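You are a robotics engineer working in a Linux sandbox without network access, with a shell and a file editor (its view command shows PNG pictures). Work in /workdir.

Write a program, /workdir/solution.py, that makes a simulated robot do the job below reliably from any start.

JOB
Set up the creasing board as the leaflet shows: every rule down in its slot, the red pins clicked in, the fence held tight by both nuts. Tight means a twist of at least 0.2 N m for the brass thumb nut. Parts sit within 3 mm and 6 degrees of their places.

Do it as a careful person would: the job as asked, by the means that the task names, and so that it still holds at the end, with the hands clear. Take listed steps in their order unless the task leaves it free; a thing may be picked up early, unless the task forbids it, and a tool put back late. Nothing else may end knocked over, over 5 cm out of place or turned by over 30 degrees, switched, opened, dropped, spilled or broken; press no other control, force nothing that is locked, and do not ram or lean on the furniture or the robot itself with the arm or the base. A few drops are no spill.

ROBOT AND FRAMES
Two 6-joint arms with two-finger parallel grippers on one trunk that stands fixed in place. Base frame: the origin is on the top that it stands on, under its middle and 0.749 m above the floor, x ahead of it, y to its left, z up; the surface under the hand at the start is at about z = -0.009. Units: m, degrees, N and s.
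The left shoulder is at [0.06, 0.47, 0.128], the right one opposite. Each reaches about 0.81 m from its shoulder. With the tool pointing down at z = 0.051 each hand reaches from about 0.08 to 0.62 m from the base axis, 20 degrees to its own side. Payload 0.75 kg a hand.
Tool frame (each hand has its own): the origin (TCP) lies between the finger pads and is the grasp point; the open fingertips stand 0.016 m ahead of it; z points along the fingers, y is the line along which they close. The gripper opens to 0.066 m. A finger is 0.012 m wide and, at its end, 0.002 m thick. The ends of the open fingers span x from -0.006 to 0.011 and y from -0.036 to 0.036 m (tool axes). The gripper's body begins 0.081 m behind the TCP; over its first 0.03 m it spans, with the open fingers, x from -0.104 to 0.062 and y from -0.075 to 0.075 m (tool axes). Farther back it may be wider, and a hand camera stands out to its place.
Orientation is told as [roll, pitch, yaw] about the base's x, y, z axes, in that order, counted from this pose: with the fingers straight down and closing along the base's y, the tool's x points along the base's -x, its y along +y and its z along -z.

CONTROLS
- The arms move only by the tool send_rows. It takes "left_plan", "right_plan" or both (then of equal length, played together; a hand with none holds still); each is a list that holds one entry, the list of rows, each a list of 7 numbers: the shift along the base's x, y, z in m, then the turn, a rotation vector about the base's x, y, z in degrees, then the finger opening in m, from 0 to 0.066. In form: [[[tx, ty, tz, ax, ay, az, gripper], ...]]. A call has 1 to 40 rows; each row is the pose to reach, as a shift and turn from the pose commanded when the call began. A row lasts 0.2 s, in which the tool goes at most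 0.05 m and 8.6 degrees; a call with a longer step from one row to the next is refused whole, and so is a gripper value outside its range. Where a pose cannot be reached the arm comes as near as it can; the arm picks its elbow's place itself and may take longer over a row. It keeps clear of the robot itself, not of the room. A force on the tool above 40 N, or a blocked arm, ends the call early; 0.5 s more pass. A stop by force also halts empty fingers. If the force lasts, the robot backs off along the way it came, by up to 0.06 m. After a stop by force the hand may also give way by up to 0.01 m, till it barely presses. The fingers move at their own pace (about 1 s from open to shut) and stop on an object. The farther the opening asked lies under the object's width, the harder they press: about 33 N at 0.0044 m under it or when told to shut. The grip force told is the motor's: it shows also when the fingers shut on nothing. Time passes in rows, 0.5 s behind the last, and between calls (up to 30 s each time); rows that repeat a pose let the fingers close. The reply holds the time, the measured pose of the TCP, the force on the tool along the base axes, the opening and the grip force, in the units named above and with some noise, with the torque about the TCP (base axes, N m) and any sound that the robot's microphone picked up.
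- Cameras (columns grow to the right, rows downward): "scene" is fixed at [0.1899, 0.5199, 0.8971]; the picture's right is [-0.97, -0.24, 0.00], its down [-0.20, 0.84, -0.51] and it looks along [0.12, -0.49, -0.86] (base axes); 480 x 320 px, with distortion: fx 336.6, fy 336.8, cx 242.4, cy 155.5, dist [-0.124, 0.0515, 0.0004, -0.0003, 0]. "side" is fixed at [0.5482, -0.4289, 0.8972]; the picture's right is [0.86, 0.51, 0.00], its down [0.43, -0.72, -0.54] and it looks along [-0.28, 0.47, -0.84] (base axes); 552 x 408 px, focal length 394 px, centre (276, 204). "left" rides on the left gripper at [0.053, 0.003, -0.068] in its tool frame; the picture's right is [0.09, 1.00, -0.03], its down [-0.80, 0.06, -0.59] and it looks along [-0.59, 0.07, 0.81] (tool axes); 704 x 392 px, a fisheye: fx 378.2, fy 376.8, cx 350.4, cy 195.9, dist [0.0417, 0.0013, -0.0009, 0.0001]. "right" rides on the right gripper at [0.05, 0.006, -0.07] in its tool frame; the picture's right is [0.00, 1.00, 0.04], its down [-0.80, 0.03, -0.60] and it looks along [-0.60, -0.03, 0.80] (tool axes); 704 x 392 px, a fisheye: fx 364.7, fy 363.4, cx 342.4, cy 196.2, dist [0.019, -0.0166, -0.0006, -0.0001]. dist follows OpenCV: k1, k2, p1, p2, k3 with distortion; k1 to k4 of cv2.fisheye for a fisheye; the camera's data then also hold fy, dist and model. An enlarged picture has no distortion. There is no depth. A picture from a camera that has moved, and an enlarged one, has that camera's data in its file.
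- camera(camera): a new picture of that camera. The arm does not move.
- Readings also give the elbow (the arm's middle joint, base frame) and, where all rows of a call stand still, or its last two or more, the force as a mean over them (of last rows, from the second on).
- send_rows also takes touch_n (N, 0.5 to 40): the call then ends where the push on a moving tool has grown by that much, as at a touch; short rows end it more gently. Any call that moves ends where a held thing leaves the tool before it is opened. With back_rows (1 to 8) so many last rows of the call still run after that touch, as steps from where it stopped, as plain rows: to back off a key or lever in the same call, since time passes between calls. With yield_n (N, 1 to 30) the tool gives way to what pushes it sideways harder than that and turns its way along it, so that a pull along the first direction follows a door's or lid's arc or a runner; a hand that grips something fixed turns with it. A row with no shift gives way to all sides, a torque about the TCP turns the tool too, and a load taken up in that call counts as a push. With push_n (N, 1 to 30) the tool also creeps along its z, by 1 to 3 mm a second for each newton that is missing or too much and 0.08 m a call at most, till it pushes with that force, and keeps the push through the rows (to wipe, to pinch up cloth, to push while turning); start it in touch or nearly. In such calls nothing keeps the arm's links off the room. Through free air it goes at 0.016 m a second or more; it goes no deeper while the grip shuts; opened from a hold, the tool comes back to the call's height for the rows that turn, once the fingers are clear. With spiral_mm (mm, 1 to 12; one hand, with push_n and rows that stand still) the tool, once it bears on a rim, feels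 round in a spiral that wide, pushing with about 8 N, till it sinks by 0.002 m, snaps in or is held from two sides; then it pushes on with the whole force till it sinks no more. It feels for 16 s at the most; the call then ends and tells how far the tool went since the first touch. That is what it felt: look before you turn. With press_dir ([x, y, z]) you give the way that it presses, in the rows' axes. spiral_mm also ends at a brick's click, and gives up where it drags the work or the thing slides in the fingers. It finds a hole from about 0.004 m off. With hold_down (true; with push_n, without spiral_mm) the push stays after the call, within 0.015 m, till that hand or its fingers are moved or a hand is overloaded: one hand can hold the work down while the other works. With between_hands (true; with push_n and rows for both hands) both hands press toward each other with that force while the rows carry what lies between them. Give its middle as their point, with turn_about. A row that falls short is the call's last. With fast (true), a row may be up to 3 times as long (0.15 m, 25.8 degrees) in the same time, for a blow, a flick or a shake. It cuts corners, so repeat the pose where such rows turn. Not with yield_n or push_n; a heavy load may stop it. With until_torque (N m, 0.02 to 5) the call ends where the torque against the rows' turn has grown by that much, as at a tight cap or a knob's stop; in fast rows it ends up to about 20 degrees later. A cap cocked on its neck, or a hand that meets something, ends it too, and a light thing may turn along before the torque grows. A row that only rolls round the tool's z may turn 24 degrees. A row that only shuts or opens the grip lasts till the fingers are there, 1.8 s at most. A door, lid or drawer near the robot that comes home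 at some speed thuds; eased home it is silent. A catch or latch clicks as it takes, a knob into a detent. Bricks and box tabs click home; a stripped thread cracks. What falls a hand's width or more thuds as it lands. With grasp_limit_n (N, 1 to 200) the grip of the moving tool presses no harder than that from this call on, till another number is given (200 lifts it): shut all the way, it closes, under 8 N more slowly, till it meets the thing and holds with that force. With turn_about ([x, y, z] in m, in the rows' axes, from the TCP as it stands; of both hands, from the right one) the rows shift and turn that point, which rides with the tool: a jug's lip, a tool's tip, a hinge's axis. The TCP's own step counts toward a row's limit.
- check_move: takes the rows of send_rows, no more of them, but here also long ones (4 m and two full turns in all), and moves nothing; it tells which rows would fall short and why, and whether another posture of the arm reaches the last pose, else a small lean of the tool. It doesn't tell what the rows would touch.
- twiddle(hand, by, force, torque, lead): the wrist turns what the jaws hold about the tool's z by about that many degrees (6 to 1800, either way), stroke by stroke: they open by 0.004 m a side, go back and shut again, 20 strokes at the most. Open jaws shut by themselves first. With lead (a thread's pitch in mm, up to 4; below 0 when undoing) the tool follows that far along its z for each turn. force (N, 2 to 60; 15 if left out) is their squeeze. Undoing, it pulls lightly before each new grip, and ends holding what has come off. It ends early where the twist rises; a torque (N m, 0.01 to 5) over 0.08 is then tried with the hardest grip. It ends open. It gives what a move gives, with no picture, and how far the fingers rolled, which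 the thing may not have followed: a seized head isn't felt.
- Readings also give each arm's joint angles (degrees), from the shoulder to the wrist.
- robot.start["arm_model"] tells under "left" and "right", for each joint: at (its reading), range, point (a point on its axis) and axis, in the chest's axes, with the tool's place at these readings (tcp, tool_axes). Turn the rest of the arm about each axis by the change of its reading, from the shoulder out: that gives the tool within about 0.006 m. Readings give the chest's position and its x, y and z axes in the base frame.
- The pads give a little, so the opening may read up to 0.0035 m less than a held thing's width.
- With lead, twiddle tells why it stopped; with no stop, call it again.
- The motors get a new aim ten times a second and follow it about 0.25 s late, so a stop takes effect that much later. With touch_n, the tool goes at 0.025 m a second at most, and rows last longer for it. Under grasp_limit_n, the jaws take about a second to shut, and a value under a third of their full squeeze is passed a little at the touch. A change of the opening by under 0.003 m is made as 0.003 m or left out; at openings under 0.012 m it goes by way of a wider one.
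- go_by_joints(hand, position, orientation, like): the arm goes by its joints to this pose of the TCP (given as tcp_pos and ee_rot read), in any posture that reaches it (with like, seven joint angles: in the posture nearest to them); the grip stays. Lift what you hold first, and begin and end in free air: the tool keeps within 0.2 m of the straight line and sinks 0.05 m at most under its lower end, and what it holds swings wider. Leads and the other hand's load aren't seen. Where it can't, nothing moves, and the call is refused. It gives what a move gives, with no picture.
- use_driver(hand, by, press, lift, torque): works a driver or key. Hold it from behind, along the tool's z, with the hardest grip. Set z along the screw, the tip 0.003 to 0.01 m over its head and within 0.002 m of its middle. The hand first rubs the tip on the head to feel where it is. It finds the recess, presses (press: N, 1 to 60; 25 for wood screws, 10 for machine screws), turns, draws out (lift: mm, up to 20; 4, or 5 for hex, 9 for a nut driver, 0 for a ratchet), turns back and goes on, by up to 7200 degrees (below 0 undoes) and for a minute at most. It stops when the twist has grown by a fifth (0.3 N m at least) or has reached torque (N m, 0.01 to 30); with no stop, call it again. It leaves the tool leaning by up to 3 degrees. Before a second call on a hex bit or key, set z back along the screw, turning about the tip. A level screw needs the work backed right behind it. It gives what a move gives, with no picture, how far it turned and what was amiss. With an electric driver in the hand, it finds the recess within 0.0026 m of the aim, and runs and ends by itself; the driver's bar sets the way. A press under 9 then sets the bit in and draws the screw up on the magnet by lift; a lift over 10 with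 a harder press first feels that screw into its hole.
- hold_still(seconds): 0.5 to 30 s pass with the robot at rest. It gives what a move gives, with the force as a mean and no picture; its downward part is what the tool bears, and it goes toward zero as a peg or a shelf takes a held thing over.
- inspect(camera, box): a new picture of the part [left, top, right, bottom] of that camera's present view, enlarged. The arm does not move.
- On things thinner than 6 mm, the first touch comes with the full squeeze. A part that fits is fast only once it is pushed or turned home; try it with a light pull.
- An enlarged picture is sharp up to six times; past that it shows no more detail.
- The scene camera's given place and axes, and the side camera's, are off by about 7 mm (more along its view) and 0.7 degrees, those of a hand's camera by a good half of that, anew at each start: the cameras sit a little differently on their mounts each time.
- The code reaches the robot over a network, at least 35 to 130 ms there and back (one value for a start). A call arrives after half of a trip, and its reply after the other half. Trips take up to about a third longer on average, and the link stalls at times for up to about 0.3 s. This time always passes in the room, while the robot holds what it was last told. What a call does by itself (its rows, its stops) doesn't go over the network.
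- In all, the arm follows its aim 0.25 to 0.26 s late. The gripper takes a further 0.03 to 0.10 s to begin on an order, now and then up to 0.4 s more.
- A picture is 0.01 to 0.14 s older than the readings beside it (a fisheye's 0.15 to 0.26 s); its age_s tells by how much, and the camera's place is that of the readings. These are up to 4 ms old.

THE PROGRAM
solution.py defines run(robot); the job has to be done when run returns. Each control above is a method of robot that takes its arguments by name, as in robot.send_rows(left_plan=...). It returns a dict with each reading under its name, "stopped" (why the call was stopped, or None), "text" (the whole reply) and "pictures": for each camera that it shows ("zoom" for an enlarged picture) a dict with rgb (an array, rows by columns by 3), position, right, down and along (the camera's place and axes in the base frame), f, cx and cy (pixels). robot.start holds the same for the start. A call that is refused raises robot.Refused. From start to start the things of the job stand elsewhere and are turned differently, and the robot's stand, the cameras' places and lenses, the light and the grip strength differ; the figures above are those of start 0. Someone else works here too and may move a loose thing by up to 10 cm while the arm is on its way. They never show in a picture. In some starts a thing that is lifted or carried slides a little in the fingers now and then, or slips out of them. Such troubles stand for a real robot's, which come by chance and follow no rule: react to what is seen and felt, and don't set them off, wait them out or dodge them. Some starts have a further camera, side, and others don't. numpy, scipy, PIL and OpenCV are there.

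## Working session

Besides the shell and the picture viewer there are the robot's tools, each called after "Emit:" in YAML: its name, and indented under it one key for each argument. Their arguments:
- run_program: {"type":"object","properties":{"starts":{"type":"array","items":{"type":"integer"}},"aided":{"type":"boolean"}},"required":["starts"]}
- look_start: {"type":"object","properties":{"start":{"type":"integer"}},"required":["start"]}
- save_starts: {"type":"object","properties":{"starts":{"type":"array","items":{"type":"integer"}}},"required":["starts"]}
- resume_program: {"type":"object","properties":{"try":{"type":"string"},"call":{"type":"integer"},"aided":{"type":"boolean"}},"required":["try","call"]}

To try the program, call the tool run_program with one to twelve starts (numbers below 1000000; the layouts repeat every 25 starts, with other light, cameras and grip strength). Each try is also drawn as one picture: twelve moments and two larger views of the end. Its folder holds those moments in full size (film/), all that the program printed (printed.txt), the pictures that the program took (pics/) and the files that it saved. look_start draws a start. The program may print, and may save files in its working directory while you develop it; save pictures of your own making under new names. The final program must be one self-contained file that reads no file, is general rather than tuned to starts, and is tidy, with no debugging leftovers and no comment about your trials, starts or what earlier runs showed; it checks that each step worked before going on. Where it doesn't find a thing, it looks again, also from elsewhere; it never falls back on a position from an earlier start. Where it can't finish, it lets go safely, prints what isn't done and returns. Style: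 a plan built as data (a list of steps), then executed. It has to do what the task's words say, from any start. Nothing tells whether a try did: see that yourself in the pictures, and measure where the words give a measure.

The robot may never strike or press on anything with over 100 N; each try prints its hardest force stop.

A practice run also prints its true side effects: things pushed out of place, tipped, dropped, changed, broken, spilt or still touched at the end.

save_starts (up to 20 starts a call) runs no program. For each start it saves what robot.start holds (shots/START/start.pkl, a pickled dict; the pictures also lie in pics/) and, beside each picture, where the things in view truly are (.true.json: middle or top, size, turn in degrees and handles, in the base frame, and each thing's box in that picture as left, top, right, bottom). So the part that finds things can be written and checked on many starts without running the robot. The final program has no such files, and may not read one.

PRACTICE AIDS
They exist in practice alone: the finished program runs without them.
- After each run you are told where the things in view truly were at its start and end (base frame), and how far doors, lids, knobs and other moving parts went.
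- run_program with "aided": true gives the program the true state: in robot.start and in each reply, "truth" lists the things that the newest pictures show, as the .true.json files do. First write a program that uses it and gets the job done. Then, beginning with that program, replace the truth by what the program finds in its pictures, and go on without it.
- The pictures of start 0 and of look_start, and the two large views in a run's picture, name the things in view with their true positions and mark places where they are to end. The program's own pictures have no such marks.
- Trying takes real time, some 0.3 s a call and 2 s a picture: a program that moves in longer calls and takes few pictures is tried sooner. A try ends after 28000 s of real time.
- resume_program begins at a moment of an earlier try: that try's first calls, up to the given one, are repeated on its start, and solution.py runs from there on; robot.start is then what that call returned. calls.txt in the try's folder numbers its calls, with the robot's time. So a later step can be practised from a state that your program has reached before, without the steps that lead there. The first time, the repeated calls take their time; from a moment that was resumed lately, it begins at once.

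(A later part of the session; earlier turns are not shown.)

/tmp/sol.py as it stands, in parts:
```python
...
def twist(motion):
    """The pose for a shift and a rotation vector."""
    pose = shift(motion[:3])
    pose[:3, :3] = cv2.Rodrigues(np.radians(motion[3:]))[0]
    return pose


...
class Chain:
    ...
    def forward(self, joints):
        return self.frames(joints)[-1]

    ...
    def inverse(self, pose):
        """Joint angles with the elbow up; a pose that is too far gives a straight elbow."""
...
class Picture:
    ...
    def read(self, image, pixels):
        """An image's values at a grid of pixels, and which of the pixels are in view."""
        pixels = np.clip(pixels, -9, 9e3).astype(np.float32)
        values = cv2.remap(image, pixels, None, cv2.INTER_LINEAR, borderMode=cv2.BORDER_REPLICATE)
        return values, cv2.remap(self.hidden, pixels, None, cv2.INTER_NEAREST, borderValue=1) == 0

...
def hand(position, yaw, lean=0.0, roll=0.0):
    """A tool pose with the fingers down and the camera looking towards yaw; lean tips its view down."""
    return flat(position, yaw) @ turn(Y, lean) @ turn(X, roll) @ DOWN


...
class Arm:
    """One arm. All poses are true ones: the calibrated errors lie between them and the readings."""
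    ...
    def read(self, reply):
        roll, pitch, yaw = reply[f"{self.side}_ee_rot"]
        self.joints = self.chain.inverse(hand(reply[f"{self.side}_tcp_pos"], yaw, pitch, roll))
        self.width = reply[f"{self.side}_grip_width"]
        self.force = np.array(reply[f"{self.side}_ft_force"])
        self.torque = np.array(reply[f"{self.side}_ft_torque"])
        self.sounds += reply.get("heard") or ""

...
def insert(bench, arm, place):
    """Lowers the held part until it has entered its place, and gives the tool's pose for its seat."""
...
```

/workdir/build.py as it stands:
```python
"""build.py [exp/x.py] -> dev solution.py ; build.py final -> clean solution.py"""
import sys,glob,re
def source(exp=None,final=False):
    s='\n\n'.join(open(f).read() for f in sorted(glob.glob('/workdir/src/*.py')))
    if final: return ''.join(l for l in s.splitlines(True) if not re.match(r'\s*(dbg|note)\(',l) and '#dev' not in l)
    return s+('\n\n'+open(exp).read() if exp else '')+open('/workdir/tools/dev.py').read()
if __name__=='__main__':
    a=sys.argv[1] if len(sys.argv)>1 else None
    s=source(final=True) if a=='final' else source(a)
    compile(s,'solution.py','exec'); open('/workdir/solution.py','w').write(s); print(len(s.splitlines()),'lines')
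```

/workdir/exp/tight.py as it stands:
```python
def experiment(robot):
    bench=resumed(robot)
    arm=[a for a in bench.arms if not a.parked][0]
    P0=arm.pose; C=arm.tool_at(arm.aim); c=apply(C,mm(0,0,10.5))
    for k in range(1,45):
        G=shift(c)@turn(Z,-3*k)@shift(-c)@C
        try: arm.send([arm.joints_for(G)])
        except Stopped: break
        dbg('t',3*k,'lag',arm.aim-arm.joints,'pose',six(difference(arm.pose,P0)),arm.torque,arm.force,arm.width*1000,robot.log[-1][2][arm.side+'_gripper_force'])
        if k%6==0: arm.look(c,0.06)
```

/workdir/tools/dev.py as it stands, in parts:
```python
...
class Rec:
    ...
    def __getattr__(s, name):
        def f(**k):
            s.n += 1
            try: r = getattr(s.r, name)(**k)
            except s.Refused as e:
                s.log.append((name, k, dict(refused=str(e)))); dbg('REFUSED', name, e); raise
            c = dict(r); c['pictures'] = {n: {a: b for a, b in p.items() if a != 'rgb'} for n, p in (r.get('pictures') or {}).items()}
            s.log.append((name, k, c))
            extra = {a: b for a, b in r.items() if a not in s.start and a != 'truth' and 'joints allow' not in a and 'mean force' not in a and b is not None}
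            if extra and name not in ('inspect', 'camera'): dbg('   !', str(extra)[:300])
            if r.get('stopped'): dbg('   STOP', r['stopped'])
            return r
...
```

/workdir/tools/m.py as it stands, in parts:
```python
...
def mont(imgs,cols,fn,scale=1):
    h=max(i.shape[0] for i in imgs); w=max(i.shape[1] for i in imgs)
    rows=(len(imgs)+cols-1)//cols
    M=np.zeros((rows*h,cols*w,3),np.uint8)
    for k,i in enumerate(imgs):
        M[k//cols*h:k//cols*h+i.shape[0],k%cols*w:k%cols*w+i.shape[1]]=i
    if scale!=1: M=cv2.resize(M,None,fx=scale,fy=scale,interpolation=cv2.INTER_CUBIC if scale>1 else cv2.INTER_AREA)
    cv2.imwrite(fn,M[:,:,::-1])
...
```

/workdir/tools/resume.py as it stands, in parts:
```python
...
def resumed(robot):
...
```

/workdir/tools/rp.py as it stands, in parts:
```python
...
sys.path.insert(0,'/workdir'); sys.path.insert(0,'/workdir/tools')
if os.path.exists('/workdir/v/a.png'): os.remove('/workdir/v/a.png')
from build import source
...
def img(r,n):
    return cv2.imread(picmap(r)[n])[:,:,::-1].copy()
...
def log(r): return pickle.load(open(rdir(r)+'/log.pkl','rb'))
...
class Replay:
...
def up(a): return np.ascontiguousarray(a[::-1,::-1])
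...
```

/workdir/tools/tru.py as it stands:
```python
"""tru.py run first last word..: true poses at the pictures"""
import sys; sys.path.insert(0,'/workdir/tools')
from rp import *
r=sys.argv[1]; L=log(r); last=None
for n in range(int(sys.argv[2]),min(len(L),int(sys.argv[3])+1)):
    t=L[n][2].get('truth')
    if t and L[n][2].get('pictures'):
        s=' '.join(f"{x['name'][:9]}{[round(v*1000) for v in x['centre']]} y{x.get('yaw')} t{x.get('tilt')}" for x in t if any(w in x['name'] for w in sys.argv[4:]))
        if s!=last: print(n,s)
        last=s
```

```bash
cd /workdir; cat runs/021_start13/dbg.txt | sed 's/  */ /g' | cut -c1-200
```

```text
 1 t 3 lag [-0.04 -0.92 0.13 -0.19 0.02 0.48] pose [-0.01 0.01 -0.01 -0.04 0.06 -2.6 ] [-0.19 -0.01 0.09] [ 1.9 -5.5 -0.1] 25.20 33.00
 2 t 6 lag [-0. -0.88 0.08 -0.27 0.1 1.08] pose [-0.01 -0. -0.01 -0.09 0.01 -5.1 ] [0.2 0.09 0.1 ] [ 3.5 -8.1 0.7] 25.20 32.70
 3 t 9 lag [-0.02 -0.81 -0.05 -0.27 0.28 0.35] pose [ 0.07 0.1 -0.12 -0.22 0.01 -8.81] [-0.02 -0.25 -0.04] [ 1.8 -7.4 0.2] 25.20 33.40
 4 t 12 lag [-0.06 -0.8 -0.06 -0.19 0.3 0.07] pose [ 0.06 0.11 -0.13 -0.25 0.1 -12.01] [-0.03 -0.35 -0.05] [ 1.7 -5. 0.2] 25.20 32.70
 5 t 15 lag [-0.03 -0.74 -0.11 -0.24 0.37 0.61] pose [ 0.06 0.11 -0.03 -0.31 0.07 -14.51] [ 0. -0.36 -0.02] [ 1. -4.8 0.5] 25.20 33.30
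 6 t 18 lag [-0.09 -0.75 -0.13 -0.15 0.41 0.7 ] pose [ 0.14 0.12 -0.14 -0.36 0.16 -17.31] [ 0.04 -0.21 0.07] [ 2.9 -5.7 0.9] 25.20 33.50
 8 t 21 lag [-0.14 -0.73 -0.14 -0.06 0.41 0.79] pose [ 0.13 0.13 -0.05 -0.4 0.26 -20.11] [-0.21 -0.41 0.09] [ 2.4 -5. 0.1] 25.20 33.50
 9 t 24 lag [-0.09 -0.72 -0.14 -0.15 0.41 1.6 ] pose [ 0.14 0.13 -0.05 -0.37 0.22 -22.41] [0.24 0.14 0.17] [ 3.4 -7.8 0.4] 25.20 33.20
 10 t 27 lag [-0.09 -0.68 -0.19 -0.14 0.5 1.79] pose [ 0.13 0.13 -0.05 -0.44 0.23 -25.21] [0.24 0.19 0.18] [ 2.5 -6.9 0.6] 25.20 32.60
 11 t 30 lag [-0.08 -0.69 -0.18 -0.2 0.49 1.85] pose [ 0.23 0.13 -0.05 -0.41 0.22 -28.21] [0.19 0.08 0.25] [ 3.3 -9.6 0.4] 25.20 33.10
 12 t 33 lag [-0.14 -0.69 -0.19 -0.09 0.49 1.92] pose [ 0.22 0.15 -0.06 -0.46 0.33 -31.01] [0.13 0.01 0.3 ] [ 2.6 -9. -0.5] 25.20 33.00
 13 t 36 lag [-0.17 -0.65 -0.23 -0.05 0.57 1.96] pose [ 0.31 0.15 -0.07 -0.53 0.35 -33.91] [-0.16 -0.13 0.3 ] [ 1.2 -7.1 0. ] 25.20 33.10
 15 t 39 lag [-0.25 -0.65 -0.23 0.08 0.57 2.3 ] pose [ 0.4 0.17 -0.08 -0.59 0.46 -36.41] [ 0. -0.11 0.34] [ 1.3 -7.6 -0.2] 25.20 32.90
 16 t 42 lag [-0.22 -0.64 -0.25 0.03 0.59 2.86] pose [ 0.4 0.17 -0.08 -0.57 0.45 -38.91] [ 0.16 -0.04 0.39] [ 1.1 -9.2 0.2] 25.20 33.10
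 17 t 45 lag [-0.2 -0.63 -0.26 -0.02 0.61 3.42] pose [ 0.4 0.16 -0.08 -0.56 0.44 -41.41] [-0.13 0.06 0.52] [ 1.5 -5.6 -0.2] 25.20 32.50
 18 t 48 lag [-0.18 -0.62 -0.27 -0.05 0.62 3.66] pose [ 0.41 0.16 -0.07 -0.56 0.44 -44.21] [-0.05 0.01 0.54] [ 0.6 -3.6 0.3] 25.20 32.60
 19 t 51 lag [-0.2 -0.59 -0.31 0.03 0.71 3.99] pose [ 0.29 0.07 -0.08 -0.65 0.47 -46.81] [-0.11 -0.04 0.61] [ 0.8 -2.5 0.4] 25.20 32.80
 20 t 54 lag [-0.13 -0.56 -0.35 -0.05 0.82 4.2 ] pose [ 0.19 -0.14 -0.08 -0.69 0.38 -49.7 ] [ 0.1 -0.01 0.53] [ 0.4 -7.1 0.6] 25.20 33.00
 22 t 57 lag [-0.08 -0.58 -0.31 -0.05 0.8 4.16] pose [ -0. -0.44 0.02 -0.69 0.39 -52.8 ] [-0.06 -0.02 0.58] [ 1.6 -4. 0.7] 25.20 33.50
 23 t 60 lag [-0.08 -0.56 -0.33 0.17 0.97 3.42] pose [ -0.43 -1.03 -0. -0.93 0.43 -56.4 ] [-0.13 0. 0.5 ] [-0.1 -2.9 0.3] 25.40 33.20
 24 t 63 lag [ 0.03 -0.55 -0.35 0.2 0.97 3.22] pose [ -1.12 -1.14 -0. -0.94 0.46 -59.7 ] [-0.09 0.01 0.45] [-0.6 -4.3 -0.2] 25.70 33.10
 25 t 66 lag [ 0.09 -0.51 -0.43 0.35 1.09 2.09] pose [ -1.84 -1.34 -0.12 -1.09 0.5 -63.79] [-0.33 0. 0.33] [-0.3 -3. 0.9] 25.70 32.50
 26 t 69 lag [ 0.29 -0.49 -0.43 0.42 1.04 1.06] pose [ -3.12 -1.54 -0.01 -1.11 0.57 -67.99] [-0.26 0. 0.18] [-0.2 -3.1 0.1] 25.20 32.50
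 27 t 72 lag [ 0.53 -0.49 -0.45 0.21 1.05 1.52] pose [ -3.79 -1.67 -0.09 -0.96 0.48 -70.89] [-0.26 -0.15 0.22] [-1.1 -4.2 -0.1] 25.00 32.50
 29 t 75 lag [ 0.59 -0.5 -0.44 0.25 1. 2.46] pose [ -4.28 -1.67 -0.09 -0.95 0.57 -72.99] [-0.31 0.04 0.33] [-2.3 -1.7 -0.8] 25.00 32.80
 30 t 78 lag [ 0.64 -0.47 -0.45 0.3 1. 2.68] pose [ -4.68 -1.77 0.01 -0.99 0.6 -75.78] [-0.36 -0.18 0.29] [-2.2 -2.8 -0.4] 25.00 33.20
 31 t 81 lag [ 0.68 -0.47 -0.43 0.5 0.98 2.51] pose [ -5.39 -2.06 0.1 -1.12 0.71 -78.88] [-0.35 -0.21 0.3 ] [-3.7 -0.9 0.1] 25.00 32.50
 32 t 84 lag [ 0.73 -0.48 -0.44 0.56 0.75 1.43] pose [ -6.06 -1.36 0.01 -1.03 0.97 -82.98] [-0.28 -0.12 0.21] [-3.2 -3.8 0.6] 24.50 33.20
 33 t 87 lag [ 0.86 -0.45 -0.49 0.6 0.64 0.93] pose [ -7.04 -0.96 0.02 -1. 1.13 -86.58] [-0.27 -0.2 0.12] [-5. 0.4 0. ] 23.80 33.00
 34 t 90 lag [ 0.96 -0.46 -0.49 0.61 0.42 0.23] pose [ -7.81 -0.36 -0.06 -0.9 1.38 -90.38] [-0.29 0.06 0.11] [-4.9 2.9 0.8] 23.00 33.00
 36 t 93 lag [ 1.09 -0.41 -0.55 0.5 0.4 1.32] pose [ -8.29 -0.08 -0.05 -0.8 1.39 -92.47] [-0.33 0.07 0.21] [-4.7 2.2 -0.3] 22.80 33.10
 37 t 96 lag [ 1.2 -0.43 -0.52 0.48 0.17 0.65] pose [ -8.96 0.42 -0.03 -0.68 1.64 -96.27] [-0.31 0.1 0.13] [-5.9 3.7 0.5] 22.30 32.80
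 38 t 99 lag [ 1.17 -0.43 -0.53 0.6 0.09 1.86] pose [ -9.26 0.63 -0.03 -0.74 1.8 -97.97] [-0.28 -0.08 0.26] [-6.2 2. -0.3] 22.10 33.20
 39 t 102 lag [ 1.19 -0.41 -0.53 0.7 -0.09 1.32] pose [ -9.84 1.14 0.08 -0.78 2.04 -101.46] [-0.22 -0.09 0.16] [-5.8 2.2 -0.2] 21.80 32.80
 40 t 105 lag [ 1.73 -0.33 -0.69 0.77 -0.66 0.42] pose [ -13.56 3.11 -0.08 -0.6 2.79 -105.86] [-0.15 0.09 0.08] [-7.9 6. 2.5] 18.00 31.20
 41 t 108 lag [ 1.71 -0.36 -0.69 0.75 -0.88 0.51] pose [ -13.63 3.92 -0.16 -0.53 3.1 -108.75] [-0.21 -0.05 0. ] [-8.4 6.9 1.1] 16.80 32.90
 43 t 111 lag [ 2.11 -0.33 -0.86 0.76 -1.46 1.01] pose [ -16.55 6.39 -0.62 -0.29 3.95 -111.64] [0.13 0.1 0.07] [-12.2 7.1 11.7] 0.00 12.20
 44 ! {'stopped in row 1 (left hand)': 'the held thing left the tool; the commanded pose is now the measured one'}
 44 STOP stopped in row 1 (left hand): the held thing left the tool; the commanded pose is now the measured one
 44 cpu 0.30
```

```bash
cd /workdir
sed -i 's/range(1,45)/range(1,66)/' exp/tight.py; python3 tools/resume.py exp/tight.py 020_start14 866
```

```text
ok 1638
```

Emit:
resume_program:
  try: "020_start14"
  call: 866
  aided: true

```text
start 14: the program ran to its end; ended at 1321 s after 75 calls; force stops 0; side effects: crease nut is still touched; crease fence is still touched; picture: runs/022_start14/film.png
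truly, at the start (base frame, m): 
truly, at the end (base frame, m):
```

```bash
cd /workdir; cat runs/022_start14/dbg.txt | sed 's/  */ /g' | cut -c1-200 | awk 'NR%4==0 || NR>44'; python3 tools/tru.py 022_start14 0 100 board thumb
```

```text
 4 t 12 lag [ 0.49 -0.74 -0.29 -0. -0.08 0.51] pose [ -0.39 -0.77 -0.38 -0.19 0.19 -11.44] [-0.03 0.15 0.08] [10.8 12. 8.1] 25.30 24.80
 9 t 24 lag [ 0.52 -0.91 -0.02 -0.15 -0.37 0.76] pose [ -0.99 -0.93 -0.68 -0.38 0.22 -23.19] [-0.01 0.17 0.09] [8.7 8.1 6.9] 25.30 25.10
 13 t 36 lag [ 0.37 -0.74 -0.38 0.13 -0.22 0.53] pose [ -2.15 -1.29 -1.02 -0.68 -0.2 -35.27] [-0.1 0.35 0.06] [10. 8.8 7.6] 25.30 25.00
 18 t 48 lag [ 0.46 -0.71 -0.38 -0.06 -0.29 0.79] pose [ -2.39 -1.64 -0.67 -0.77 -0.25 -47.12] [-0.19 0.31 0.12] [ 9.4 10.6 7.4] 25.30 25.00
 23 t 60 lag [ 0.43 -0.78 -0.29 -0.11 -0.34 0.53] pose [ -2.98 -1.27 -0.97 -0.93 -0.39 -59.35] [ 0.25 -0.03 0.05] [-4.9 -8.8 2.2] 25.30 25.30
 27 t 72 lag [ 0.26 -0.75 -0.35 0.13 -0.39 0.29] pose [ -4.22 -0.98 -1.04 -1.17 -0.83 -71.39] [-0.1 0.34 0.02] [7.1 6.7 8.7] 25.30 25.10
 32 t 84 lag [ 0.32 -0.85 -0.18 -0.12 -0.53 0.4 ] pose [ -4.53 -0.67 -1.13 -1.36 -0.83 -83.39] [0.04 0.05 0.06] [-0.9 -1. 6.1] 25.30 24.60
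 37 t 96 lag [ 0.35 -0.65 -0.58 -0.32 -0.05 0.65] pose [ -4.94 -0.06 -1.22 -1.21 -0.85 -95.21] [0.22 0. 0.02] [ -9.1 -13. -1. ] 25.30 25.40
 41 t 108 lag [ 0.32 -0.15 -1.54 -0.34 0.92 0.76] pose [ -5.46 0.35 -1.24 -0.81 -0.89 -107.02] [ 0.24 -0.03 0.09] [-4.2 -8.1 0.6] 25.30 25.30
 46 t 120 lag [ 0.27 -0.33 -1.16 -0.36 0.46 0.53] pose [ -6.05 0.8 -1.05 -1.24 -1.13 -119.2 ] [0.1 0.02 0.04] [-3.5 -4.8 -0.1] 25.30 24.90
 51 t 132 lag [ 0.31 -0.4 -1.05 -0.55 0.47 0.8 ] pose [ -6.09 1.65 -1.24 -1.46 -1.13 -130.98] [0.2 0.03 0.03] [ -7.8 -12.6 -0.9] 25.30 25.20
 52 t 135 lag [ 0.27 -0.18 -1.44 -0.47 0.81 0.82] pose [ -6.21 1.75 -1.08 -1.27 -1.16 -133.87] [ 0.24 -0.05 0.06] [ -9.4 -12.9 -0.4] 25.30 24.50
 53 t 138 lag [ 0.26 -0.24 -1.35 -0.47 0.75 1.02] pose [ -6.22 1.96 -1.13 -1.35 -1.25 -136.67] [ 0.28 -0.06 0.07] [-10. -14.3 1. ] 25.30 25.20
 54 t 141 lag [ 0.25 -0.56 -0.72 -0.49 0.19 0.66] pose [ -6.21 2.28 -1.11 -1.65 -1.42 -140.07] [ 0.44 -0.1 0.07] [-10. -13.5 -0.9] 25.30 25.30
 55 t 144 lag [ 0.13 -0.37 -1.11 -0.15 0.54 0.65] pose [ -6.23 2.39 -1.07 -1.27 -1.7 -142.88] [ 0.4 -0.05 0.07] [ -9.4 -14.9 -0.1] 25.30 24.90
 57 t 147 lag [ 0.11 -0.31 -1.25 -0.12 0.68 0.82] pose [ -6.23 2.6 -1.11 -1.21 -1.75 -145.67] [ 0.28 -0.04 0.07] [ -8.7 -14.2 -1.1] 25.30 24.70
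 58 t 150 lag [ 0.14 -0.26 -1.31 -0.21 0.76 0.66] pose [ -6.22 2.81 -1.05 -1.25 -1.63 -148.85] [ 0.27 -0.04 0.05] [ -9.7 -14.8 1.4] 25.30 25.30
 59 t 153 lag [ 0.16 -0.11 -1.6 -0.29 1.02 0.88] pose [ -6.21 2.92 -1.08 -1.26 -1.52 -151.63] [0.15 0.02 0.1 ] [-5.9 -7.6 -0.1] 25.30 24.40
 60 t 156 lag [ 0.15 -0.13 -1.6 -0.23 1.04 0.77] pose [ -6. 3.03 -1.24 -1.22 -1.6 -154.72] [ 0.25 -0.07 0.13] [ -9.7 -15.3 0.5] 25.30 25.10
 61 t 159 lag [ 0.16 -0.09 -1.66 -0.25 1.08 0.98] pose [ -5.99 3.14 -1.18 -1.29 -1.63 -157.51] [ 0.24 -0.02 0.1 ] [-10.1 -14.8 0.5] 25.30 25.00
 62 t 162 lag [ 0.18 0.15 -2.12 -0.33 1.5 1.18] pose [ -5.88 3.34 -1.2 -1.22 -1.43 -160.28] [ 0.13 -0.01 0.1 ] [ -8.9 -14.2 0.8] 25.30 25.00
 64 t 165 lag [ 0.14 -0.4 -1.08 -0.2 0.63 0.72] pose [ -5.74 3.56 -1.19 -1.44 -1.91 -163.79] [ 0.41 -0.11 0.11] [ -9.7 -14.9 0.1] 25.30 24.70
 65 t 168 lag [ 0.15 0.01 -1.85 -0.27 1.29 0.89] pose [ -5.73 3.77 -1.1 -1.29 -1.59 -166.55] [ 0.33 -0.01 0.13] [ -9.4 -15.1 0.9] 25.30 24.50
 66 t 171 lag [ 0.08 0.09 -2.02 -0.1 1.42 0.61] pose [ -5.72 3.98 -1.14 -1.08 -1.7 -169.73] [ 0.26 -0.19 0.1 ] [ -9.8 -14. 0.1] 25.30 25.30
 67 t 174 lag [ 0.09 0.17 -2.18 -0.12 1.56 0.72] pose [ -5.59 4.19 -1.08 -1.08 -1.66 -172.61] [0.16 0.01 0.09] [ -9.5 -14.9 0.1] 25.30 24.80
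 68 t 177 lag [ 0.09 0.08 -1.99 -0.14 1.38 0.56] pose [ -5.55 4.3 -1.02 -1.19 -1.75 -175.79] [-0.23 0.26 0.01] [-3.8 -6.5 0.3] 25.30 25.50
 69 t 180 lag [ 0.09 -0.27 -1.26 -0.15 0.86 0.74] pose [ -5.3 4.62 -0.76 -1.38 -1.97 -178.68] [0.02 0.11 0.05] [-4.6 -8.6 0.2] 25.30 24.90
 71 t 183 lag [ 0.07 -0.45 -0.91 -0.06 0.69 0.58] pose [ -4.95 4.93 -0.7 1.26 2.01 178.11] [ 0.28 -0.3 0.05] [ -9.4 -14.8 -0.2] 25.30 25.30
 72 t 186 lag [ 0.06 -0.01 -1.77 -0.04 1.26 0.73] pose [ -4.92 4.94 -0.72 1.12 1.84 175.35] [0.22 0.01 0.09] [ -9.6 -14.7 -1.3] 25.30 25.50
 73 t 189 lag [ 0.06 0.03 -1.84 -0.04 1.31 0.75] pose [ -4.77 5.15 -0.64 1.08 1.79 172.38] [ 0.04 -0.07 0.06] [ -9.5 -14.8 -0.3] 25.30 25.30
 74 t 192 lag [ 0.06 -0. -1.81 -0.05 1.24 0.78] pose [ -4.71 5.16 -0.77 1.15 1.85 169.4 ] [-0.19 0.18 0.02] [5.9 7. 5.9] 25.30 25.00
 75 t 195 lag [ 0.14 0.31 -2.34 -0.22 1.57 0.44] pose [ -4.33 5.38 -0.37 1.23 1.51 166.06] [-0.12 -0.08 0.06] [-1.2 -2.8 0. ] 25.30 24.80
 75 cpu 0.54
```

```bash
cd /workdir && f(){ awk -v a=$2 -v b=$3 '$1>=a && $1<=b' runs/020_start$1/dbg.txt | sed 's/  */ /g' | cut -c1-150; echo; }; f 0 782 830; f 5 786 823; f 0 460 480; f 0 545 560; f 14 340 366;  f 2 944 990 | grep -v tighten
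```

```text
 782 ! {'stops so far': '1, the hardest at 48 N'}
 782 creep 9 [ 0.04 1.13 -4.09 0.08 0.12 0.3 ] owed 6.66 [-4.1 -6.6 8. ]
 782 INSERT thumb nut 0.09
 783 ! {'stops so far': '1, the hardest at 48 N'}
 784 ! {'stops so far': '1, the hardest at 48 N'}
 785 ! {'stops so far': '1, the hardest at 48 N'}
 786 ! {'stops so far': '1, the hardest at 48 N'}
 788 ! {'stops so far': '1, the hardest at 48 N'}
 789 stereo thumb nut [1.7 1.01] 0.79 [327.83 -56.13 17.08] tilt 0.41
 789 leg 27.41 left 1 place
 790 ! {'stops so far': '1, the hardest at 48 N'}
 791 ! {'stops so far': '1, the hardest at 48 N'}
 792 ! {'stops so far': '1, the hardest at 48 N'}
 793 hover 72 0.99 [-0.16 0.05 0.32 -0.2 -0. 0.15]
 794 ! {'stops so far': '1, the hardest at 48 N'}
 795 ! {'stops so far': '1, the hardest at 48 N'}
 796 ! {'stops so far': '1, the hardest at 48 N'}
 797 ! {'stops so far': '1, the hardest at 48 N'}
 798 ! {'stops so far': '1, the hardest at 48 N'}
 798 creep 5 [ 0.13 0.43 0.22 0.11 0.04 -0.06] owed 0.00 [ 5. -8.1 1.9]
 799 ! {'stops so far': '1, the hardest at 48 N'}
 799 close 25.10 [-0.33 0.53 -2.1 0.06 0.1 0.08]
 800 ! {'stops so far': '1, the hardest at 48 N'}
 801 ! {'stops so far': '1, the hardest at 48 N', 'stopped in row 5 (left hand)': 'the held thing left the tool; the commanded pose is now the measure
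 801 STOP stopped in row 5 (left hand): the held thing left the tool; the commanded pose is now the measured one
 801 TROUBLE the left arm: stopped in row 5 (left hand): the held thing left the tool; the commanded pose is now the measured one
 803 ! {'stops so far': '1, the hardest at 48 N'}
 804 ! {'stops so far': '1, the hardest at 48 N'}
 805 ! {'stops so far': '1, the hardest at 48 N'}
 806 ! {'stops so far': '1, the hardest at 48 N'}
 806 STEP thumb nut 2 of 2 1
 807 ! {'stops so far': '1, the hardest at 48 N'}
 808 leads thumb nut [(np.float64(0.13), array([339.1 , -7.26, 4.25]))]
 809 ! {'stops so far': '1, the hardest at 48 N'}
 811 ! {'stops so far': '1, the hardest at 48 N'}
 812 stereo thumb nut [1.59 0.98] 0.69 [335.18 -12.65 12.72] tilt 0.73
 812 leg 27.52 left 1 place
 813 ! {'stops so far': '1, the hardest at 48 N'}
 814 ! {'stops so far': '1, the hardest at 48 N'}
 815 ! {'stops so far': '1, the hardest at 48 N'}
 816 hover 61 0.84 [-0.27 0.16 0.48 -0.3 0.09 0.23]
 817 ! {'stops so far': '1, the hardest at 48 N'}
 818 ! {'stops so far': '1, the hardest at 48 N'}
 819 ! {'stops so far': '1, the hardest at 48 N'}
 820 ! {'stops so far': '1, the hardest at 48 N'}
 821 ! {'stops so far': '1, the hardest at 48 N'}
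 822 ! {'stops so far': '1, the hardest at 48 N'}
 823 ! {'stops so far': '1, the hardest at 48 N'}
 824 ! {'stops so far': '1, the hardest at 48 N'}
 825 ! {'stops so far': '1, the hardest at 48 N'}
 825 creep 9 [-1.18 0.74 -2.33 0.19 0.12 0.01] owed 5.87 [ 2.9 -2.2 9.1]
 826 ! {'stops so far': '1, the hardest at 48 N'}
 826 close 25.30 [1.66 0.42 2.05 0.09 0.33 0.19]
 827 ! {'stops so far': '1, the hardest at 48 N'}
 828 ! {'stops so far': '1, the hardest at 48 N'}
 829 load 25.20 36 0.56 [-0.09 -0.06 -2.19 -0.01 0.27 0.18]
 830 track board 13 1.00 [-0.17 0.55 -0.01 0. 0. 0.03]

 790 creep 9 [ 0.21 0.31 -9.93 0.08 0.02 0.07] owed 3.24 [1.8 2.1 8.7]
 790 INSERT thumb nut 5.93
 791 stroke -160 [-0.38 -0.57 5.28] [-0.27 -0.24 0.15] [3.5 7.4 3.2]
 795 nut 0.98 [-0.19 -0.19 0.14 -0.09 -0.06 0.26]
 797 close 22.50 [-9.44 0.67 3.48 -0.16 -2.13 3.78]
 798 TROUBLE the fingers did not get the thumb nut
 803 STEP thumb nut 2 of 2 1
 805 leads thumb nut [(np.float64(0.2), array([201.4 , -71.41, 6.67]))]
 809 stereo thumb nut [1.64 0.98] 0.79 [204.14 -84.5 43.3 ] tilt 0.35
 809 leg 58.82 left 0 place
 813 hover 69 0.95 [ 0.33 -0.43 0.47 -0.11 -0.32 0.06]
 820 creep 7 [ 0.02 -1.69 1.87 -0.42 -0.11 -0.16] owed 0.00 [ 4.1 -13.2 1.7]
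 821 close 25.10 [-1.73 0.06 -1.87 0.28 -0.24 0.06]
 822 ! {'stopped in row 6 (left hand)': 'the held thing left the tool; the commanded pose is now the measured one'}
 822 STOP stopped in row 6 (left hand): the held thing left the tool; the commanded pose is now the measured one
 822 TROUBLE the left arm: stopped in row 6 (left hand): the held thing left the tool; the commanded pose is now the measured one

 462 stereo red pin [0.93 1.71] 0.79 [ 310.69 -338.73 -1.11] tilt 90.07
 462 leg 43.08 right 9 handover
 464 hover 38 0.70 [-0.49 0.07 -0.17 0.05 0.02 0.11]
 472 creep 8 [-0.35 0.56 -2.07 0.1 0.11 0.04] owed 2.95 [-3.6 -2.2 18.9]
 473 ! {'stops so far': '1, the hardest at 48 N', 'stopped in row 1 (right hand)': 'the force on the tool passed its limit at 48 N (the readings are f
 473 STOP stopped in row 1 (right hand): the force on the tool passed its limit at 48 N (the readings are from after the stop); the commanded pose is 
 473 TROUBLE the right arm: stopped in row 1 (right hand): the force on the tool passed its limit at 48 N (the readings are from after the stop); the 
 475 ! {'stops so far': '1, the hardest at 48 N'}
 476 ! {'stops so far': '1, the hardest at 48 N'}
 477 ! {'stops so far': '1, the hardest at 48 N'}
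 478 ! {'stops so far': '1, the hardest at 48 N'}
 478 STEP red pin 1 of 2 1
 479 ! {'stops so far': '1, the hardest at 48 N'}
 480 leads red pin [(np.float64(0.0), array([ 299.79, -335.21, 4.25])), (np.float64(0.09), array([ 434.16, -236.57, 4.25]))]

 545 ! {'stops so far': '1, the hardest at 48 N'}
 547 ! {'stops so far': '1, the hardest at 48 N'}
 548 examine red pin 44 0.62 [ 0.93 0.51 0.6 -0.46 0.21 0.01]
 548 STEP red pin 2 of 2 0
 549 ! {'stops so far': '1, the hardest at 48 N'}
 550 ! {'stops so far': '1, the hardest at 48 N'}
 551 ! {'stops so far': '1, the hardest at 48 N'}
 552 leads red pin [(np.float64(0.11), array([ 435.9 , -238.55, 4.25]))]
 553 ! {'stops so far': '1, the hardest at 48 N'}
 555 ! {'stops so far': '1, the hardest at 48 N'}
 556 stereo red pin [0.92 1.74] 0.82 [ 440.15 -241.8 -1.34] tilt 90.13
 556 leg 39.79 right 12 handover
 557 ! {'stops so far': '1, the hardest at 48 N'}
 558 hover 8 0.13 [-2.24 0.02 0.01 0. 0. 1.64]
 558 TROUBLE the red pin is no longer where it was
 560 ! {'stops so far': '1, the hardest at 48 N'}

 344 creep 17 [-0.05 0.3 -3.96 0.18 -0. -0.06] owed 19.49 [ 2.2 -5.2 13.2]
 344 INSERT short rule -0.04
 349 track board 139 0.97 [-0.1 -0.05 0.14 0.01 -0.01 -0.02]
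 353 examine short rule 37 0.71 [ 0.08 0.49 -1.71 -0.8 0.14 0.01]
 353 STEP short rule 3 of 4 0
 355 track rule holder 100 1.00 [-1.3 0.41 -0.14 -0.01 0. 0.56]
 359 examine short rule 34 0.67 [-0.28 0.61 1.13 -0.3 -0.01 -0.01]
 359 leg 1.37 left 0 place
 360 ! {'left hand out of reach, approached as far as the arm can': "row 14 (row 14: the arm would meet the robot's body; short by 0.032 m and 1.0 deg
 360 TROUBLE the left arm: out of reach
 365 STEP short rule 4 of 4 0

 944 stereo thumb nut [1.57 1.11] 0.66 [387.35 -1.77 20.55] tilt 1.14
 944 leg 0.90 left 0 place
 948 hover 70 0.96 [ 0.11 -0.38 0.11 -0.03 -0.1 -0.04]
 951 creep 3 [-0.54 -0.69 1.99 -0.72 -0.31 -0.02] owed 0.00 [ 6.7 -10.3 2.7]
 952 close 25.30 [-0.29 5.32 -2.27 0.02 -0.66 -0.57]
 955 load 25.30 50 0.78 [-0.77 0.2 0.27 0.17 -0.07 0.23]
 956 track board 19 1.00 [-0.09 0.55 0.23 -0.01 0. -0.01]
 966 creep 10 [ -0.58 -0.09 -13.12 0.1 0.08 -0.11] owed 7.31 [ 0.6 -0.9 11.3]
 966 INSERT thumb nut 9.12
 969 load 25.30 48 0.75 [ 0.63 -0.31 0.19 0.01 0.08 0.16]
 970 track board 23 1.00 [ 0.02 -0.14 0.12 -0.01 -0. 0.02]
 977 creep 7 [ -1.42 -0.11 -15. 0.08 0.31 0.05] owed 3.14 [ 0.7 -0.8 7.1]
 977 INSERT thumb nut 11.00
 980 load 25.30 53 0.82 [-0.03 0.08 -1.88 -0.09 3.02 0.03]
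 981 track board 24 1.00 [ 0.03 -0.2 -0.03 0. -0. 0.01]
```

```bash
cd /workdir && sed -i "s/and 'mean force' not in a and b is not None/and 'mean force' not in a and 'stop' not in a and b is not None/" tools/dev.py; cat > tools/aims.py <<'E'
"""aims.py run first last : aims and joints of the moves"""
import sys; sys.path.insert(0,'/workdir/tools')
from rp import *
def aims(r):
    L=log(r); A={h:Arm(Replay(r),h) for h in('left','right')}; C={h:a.chain.forward(a.aim) for h,a in A.items()}
    for n,(name,k,rep) in enumerate(L):
        if 'left_tcp_pos' not in rep: continue
        for h,a in A.items():
            q0=a.joints; a.read(rep)
            if name=='go_by_joints' and k['hand']==h: o=k['orientation']; C[h]=hand(k['position'],o[2],o[1],o[0])
            elif name=='send_rows' and h+'_plan' in k:
                rows=k[h+'_plan'][0]; Ps=[]
                for row in rows: P=twist(np.r_[0,0,0,row[3:6]])@C[h]; P[:3,3]=C[h][:3,3]+row[:3]; Ps.append(P)
                yield n,a,q0,C[h],Ps,rep
                C[h]=a.chain.forward(a.joints) if rep['stopped'] else P
if __name__=='__main__':
    for n,a,q0,C,Ps,rep in aims(sys.argv[1]):
        if int(sys.argv[2])<=n<=int(sys.argv[3]):
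            aim=a.chain.inverse(Ps[-1]); P=a.chain.forward(a.joints); s=a.chain.shoulder
            print(n,a.side[0],len(Ps),'aim',aim[[1,2,4,5]],'lag',aim-a.joints,'r,z %.1f %.1f'%(1000*norm((P[:3,3]-s)[:2]),1000*P[2,3]),'cmd %.1f %.1f'%(1000*norm((Ps[-1][:3,3]-s)[:2]),1000*Ps[-1][2,3]),a.force,'%.1f'%(a.width*1000))
E
python3 tools/aims.py 020_start2 945 953; python3 tools/aims.py 020_start5 788 798; python3 tools/aims.py 020_start0 463 474;  python3 tools/aims.py 020_start14 358 361; grep " 360 " runs/020_start14/dbg.txt; python3 tools/tru.py 020_start0 455 570 "side pin"
```

```text
945 r 18 aim [-27.31 108.53  98.65  -0.41] lag [-1.6  -1.54  2.12  0.93 -1.95 -1.43] r,z 215.4 273.2 cmd 212.6 267.9 [6.1 2.3 1.9] 65.9
947 l 18 aim [50.93 36.33 88.17 -4.44] lag [-0.19  0.16 -2.    0.11  1.27  0.25] r,z 584.4 76.9 cmd 586.5 86.0 [ 5.9 -8.2  3.5] 39.7
949 l 5 aim [54.63 36.92 86.86 -4.42] lag [-0.27  0.99 -2.95 -0.04  1.95  0.29] r,z 582.3 39.8 cmd 585.0 45.3 [-10.4  15.5  -2.5] 39.7
950 l 1 aim [54.47 37.81 85.65 -4.49] lag [-0.26  0.16 -1.31 -0.09  0.74  0.29] r,z 584.2 37.0 cmd 586.2 42.3 [ 0.2 -0.3  2.5] 39.7
951 l 1 aim [53.99 39.31 84.18 -4.54] lag [-0.27 -0.42 -0.98 -0.16  0.66  0.13] r,z 584.3 29.9 cmd 586.5 39.3 [  6.7 -10.3   2.7] 39.5
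952 l 2 aim [53.99 39.31 84.18 -4.54] lag [ 0.27 -0.41 -1.06  0.04  0.84  0.07] r,z 584.7 29.6 cmd 586.5 39.3 [  9.2 -16.1   5.1] 25.3
953 l 6 aim [53.34 33.23 89.5  -4.55] lag [-0.17 -0.78 -2.41  0.03  1.45  0.17] r,z 586.0 57.1 cmd 589.8 77.9 [-2.8  4.3 -5. ] 25.3
788 r 1 aim [ 16.58 102.12  60.65   5.65] lag [-0.2  -0.35  1.68  1.15 -1.96 -0.54] r,z 411.6 60.0 cmd 409.1 54.9 [0.4 0.9 2.6] 25.1
789 r 1 aim [ 16.79 102.45  60.19   5.58] lag [-0.17 -0.36  1.64  1.11 -2.03 -0.51] r,z 410.5 56.7 cmd 408.5 52.0 [0.9 1.4 3. ] 25.1
790 r 1 aim [ 17.03 102.71  59.65   5.55] lag [-0.2  -0.19  1.7   1.21 -2.3  -0.69] r,z 410.1 55.2 cmd 408.4 49.0 [1.8 2.1 8.7] 25.1
791 r 30 aim [ 16.16 102.77  59.86 165.93] lag [ 0.64 -0.85  1.37 -0.67 -1.69  1.95] r,z 410.1 55.5 cmd 408.7 55.1 [3.5 7.4 3.2] 25.2
792 r 2 aim [ 16.16 102.77  59.86 165.93] lag [ 0.66 -0.85  1.18 -0.9  -1.53  1.8 ] r,z 409.6 54.7 cmd 408.7 55.1 [2.6 5.5 1.5] 40.2
793 r 40 aim [ 16.65 102.69  60.51 -64.19] lag [-0.28 -0.97  0.69  1.03 -0.57 -0.49] r,z 406.7 47.9 cmd 406.1 51.9 [ 4.2 10.9 -2.1] 40.2
794 r 18 aim [  16.65  102.69   60.51 -164.37] lag [ 1.09 -0.43 -0.31 -1.36 -2.28 -1.93] r,z 396.1 48.0 cmd 406.1 51.9 [ -4.2 -11.5   4.7] 41.0
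796 r 2 aim [  16.71  100.81   59.57 -165.94] lag [ 0.71 -0.4   0.38 -1.24 -1.16  1.69] r,z 418.0 58.8 cmd 420.1 59.8 [-2.7 -5.3 -0.2] 40.2
797 r 2 aim [  16.71  100.81   59.57 -165.94] lag [ 1.09 -0.42  0.47 -1.05 -0.95  1.7 ] r,z 419.1 59.0 cmd 420.1 59.8 [-1.1 -5.8  0.6] 22.5
798 r 2 aim [  16.71  100.81   59.57 -165.94] lag [ 0.81 -0.43  0.46 -1.05 -0.94  1.72] r,z 419.1 58.9 cmd 420.1 59.8 [-1.  -3.1 -0.7] 39.5
463 r 20 aim [-10.38 141.1   32.65 -75.45] lag [-0.26 -0.14  0.06 -0.16 -0.09  0.21] r,z 290.0 46.4 cmd 290.2 46.9 [1.2 1.6 5.3] 28.0
465 r 4 aim [ -8.11 142.89  28.83 -74.64] lag [-0.07 -0.17  0.19  0.32 -0.33 -0.65] r,z 287.2 30.4 cmd 287.1 30.6 [2.  0.6 4.8] 28.0
466 r 1 aim [ -7.63 143.19  27.99 -74.91] lag [-0.27 -0.28  0.15  0.63 -0.26 -1.18] r,z 286.9 26.8 cmd 287.0 27.6 [2.3 0.4 4.6] 28.0
467 r 1 aim [ -7.11 143.45  27.14 -75.21] lag [-0.4  -0.14 -0.1   0.03  0.12 -0.25] r,z 286.5 23.6 cmd 287.0 24.7 [0.4 0.3 4.2] 28.0
468 r 1 aim [ -6.48 143.56  26.51 -74.81] lag [-0.24 -0.1  -0.03  0.07 -0.23 -0.13] r,z 286.1 20.8 cmd 287.2 21.7 [ 0.6 -0.1  4.9] 28.0
469 r 1 aim [ -5.88 143.74  25.66 -74.45] lag [-0.2   0.02  0.05  0.08 -0.41 -0.09] r,z 286.7 18.6 cmd 287.6 18.7 [1.4 1.1 5.2] 28.0
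470 r 1 aim [ -5.31 143.95  24.85 -74.19] lag [-0.21  0.05  0.17  0.17 -0.49 -0.1 ] r,z 287.4 16.2 cmd 287.7 15.7 [1.8 0.9 5.6] 28.0
471 r 1 aim [ -4.78 144.19  24.11 -74.  ] lag [-0.26 -0.06  0.11  0.58 -0.45 -0.55] r,z 286.7 12.5 cmd 287.4 12.7 [1.1 1.1 4.6] 28.0
472 r 1 aim [ -4.32 144.35  23.43 -74.05] lag [-0.19  0.35  0.21  0.48 -0.88 -0.38] r,z 286.9 12.2 cmd 287.5 10.3 [-3.6 -2.2 18.9] 28.3
473 r 2 aim [ -4.32 144.35  23.43 -74.05] lag [-0.1   0.57 -0.35 -0.58 -1.34  0.71] r,z 281.5 10.3 cmd 287.5 10.3 [-1.2 -0.7  1. ] 12.5
358 l 6 aim [-22.89 133.41  69.29   5.93] lag [-0.33  0.36 -0.95 -0.06 -0.24 -0.17] r,z 214.5 119.5 cmd 220.3 122.8 [-4.8  2.5 -0.5] 65.9
360 l 15 aim [-32.31 151.81  59.71  64.14] lag [-0.34  4.28  4.31 -0.07 -8.2   0.35] r,z 153.9 97.8 cmd 154.3 66.1 [ 4.9 -4.2  0. ] 19.8
 360    ! {'left hand out of reach, approached as far as the arm can': "row 14 (row 14: the arm would meet the robot's body; short by 0.032 m and 1.0 degrees)"}
 360 TROUBLE the left arm: out of reach
458 red side [314, -332, -2] y112.0 t90 red side [443, -234, -2] y112.0 t90
474 red side [309, -334, -2] y-158.0 t90 red side [443, -234, -2] y112.0 t90
480 red side [306, -335, -2] y-158.0 t90 red side [443, -234, -2] y112.0 t90
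499 red side [249, 1, 122] y-73.0 t46 red side [443, -234, -2] y112.0 t90
520 red side [381, 99, 60] y-68.0 t1 red side [443, -234, -2] y112.0 t90
544 red side [382, 99, 15] y-66.0 t3 red side [443, -234, -2] y112.0 t90
558 red side [382, 99, 15] y-66.0 t3 red side [463, -310, -2] y-159.0 t90
```

```bash
cd /workdir && cat > tools/shw.py <<'E'
"""shw.py cols scale run:n,n,n run:n.. : montage of given pictures"""
import sys; sys.path.insert(0,'/workdir/tools')
from rp import *
ims=[]
for a in sys.argv[3:]:
    r,ns=a.split(':')
    for n in map(int,ns.split(',')): ims.append(cv2.putText(up(img(r,n)),f'{r.split("start")[-1]}:{n}',(10,690),0,1.6,(255,255,0),3))
mont(ims,int(sys.argv[1]),'/workdir/v/a.png',float(sys.argv[2]))
E
python3 tools/shw.py 4 0.55 020_start0:462,464,474,556,558,812 020_start14:359,361
```

```text
(no output)
```

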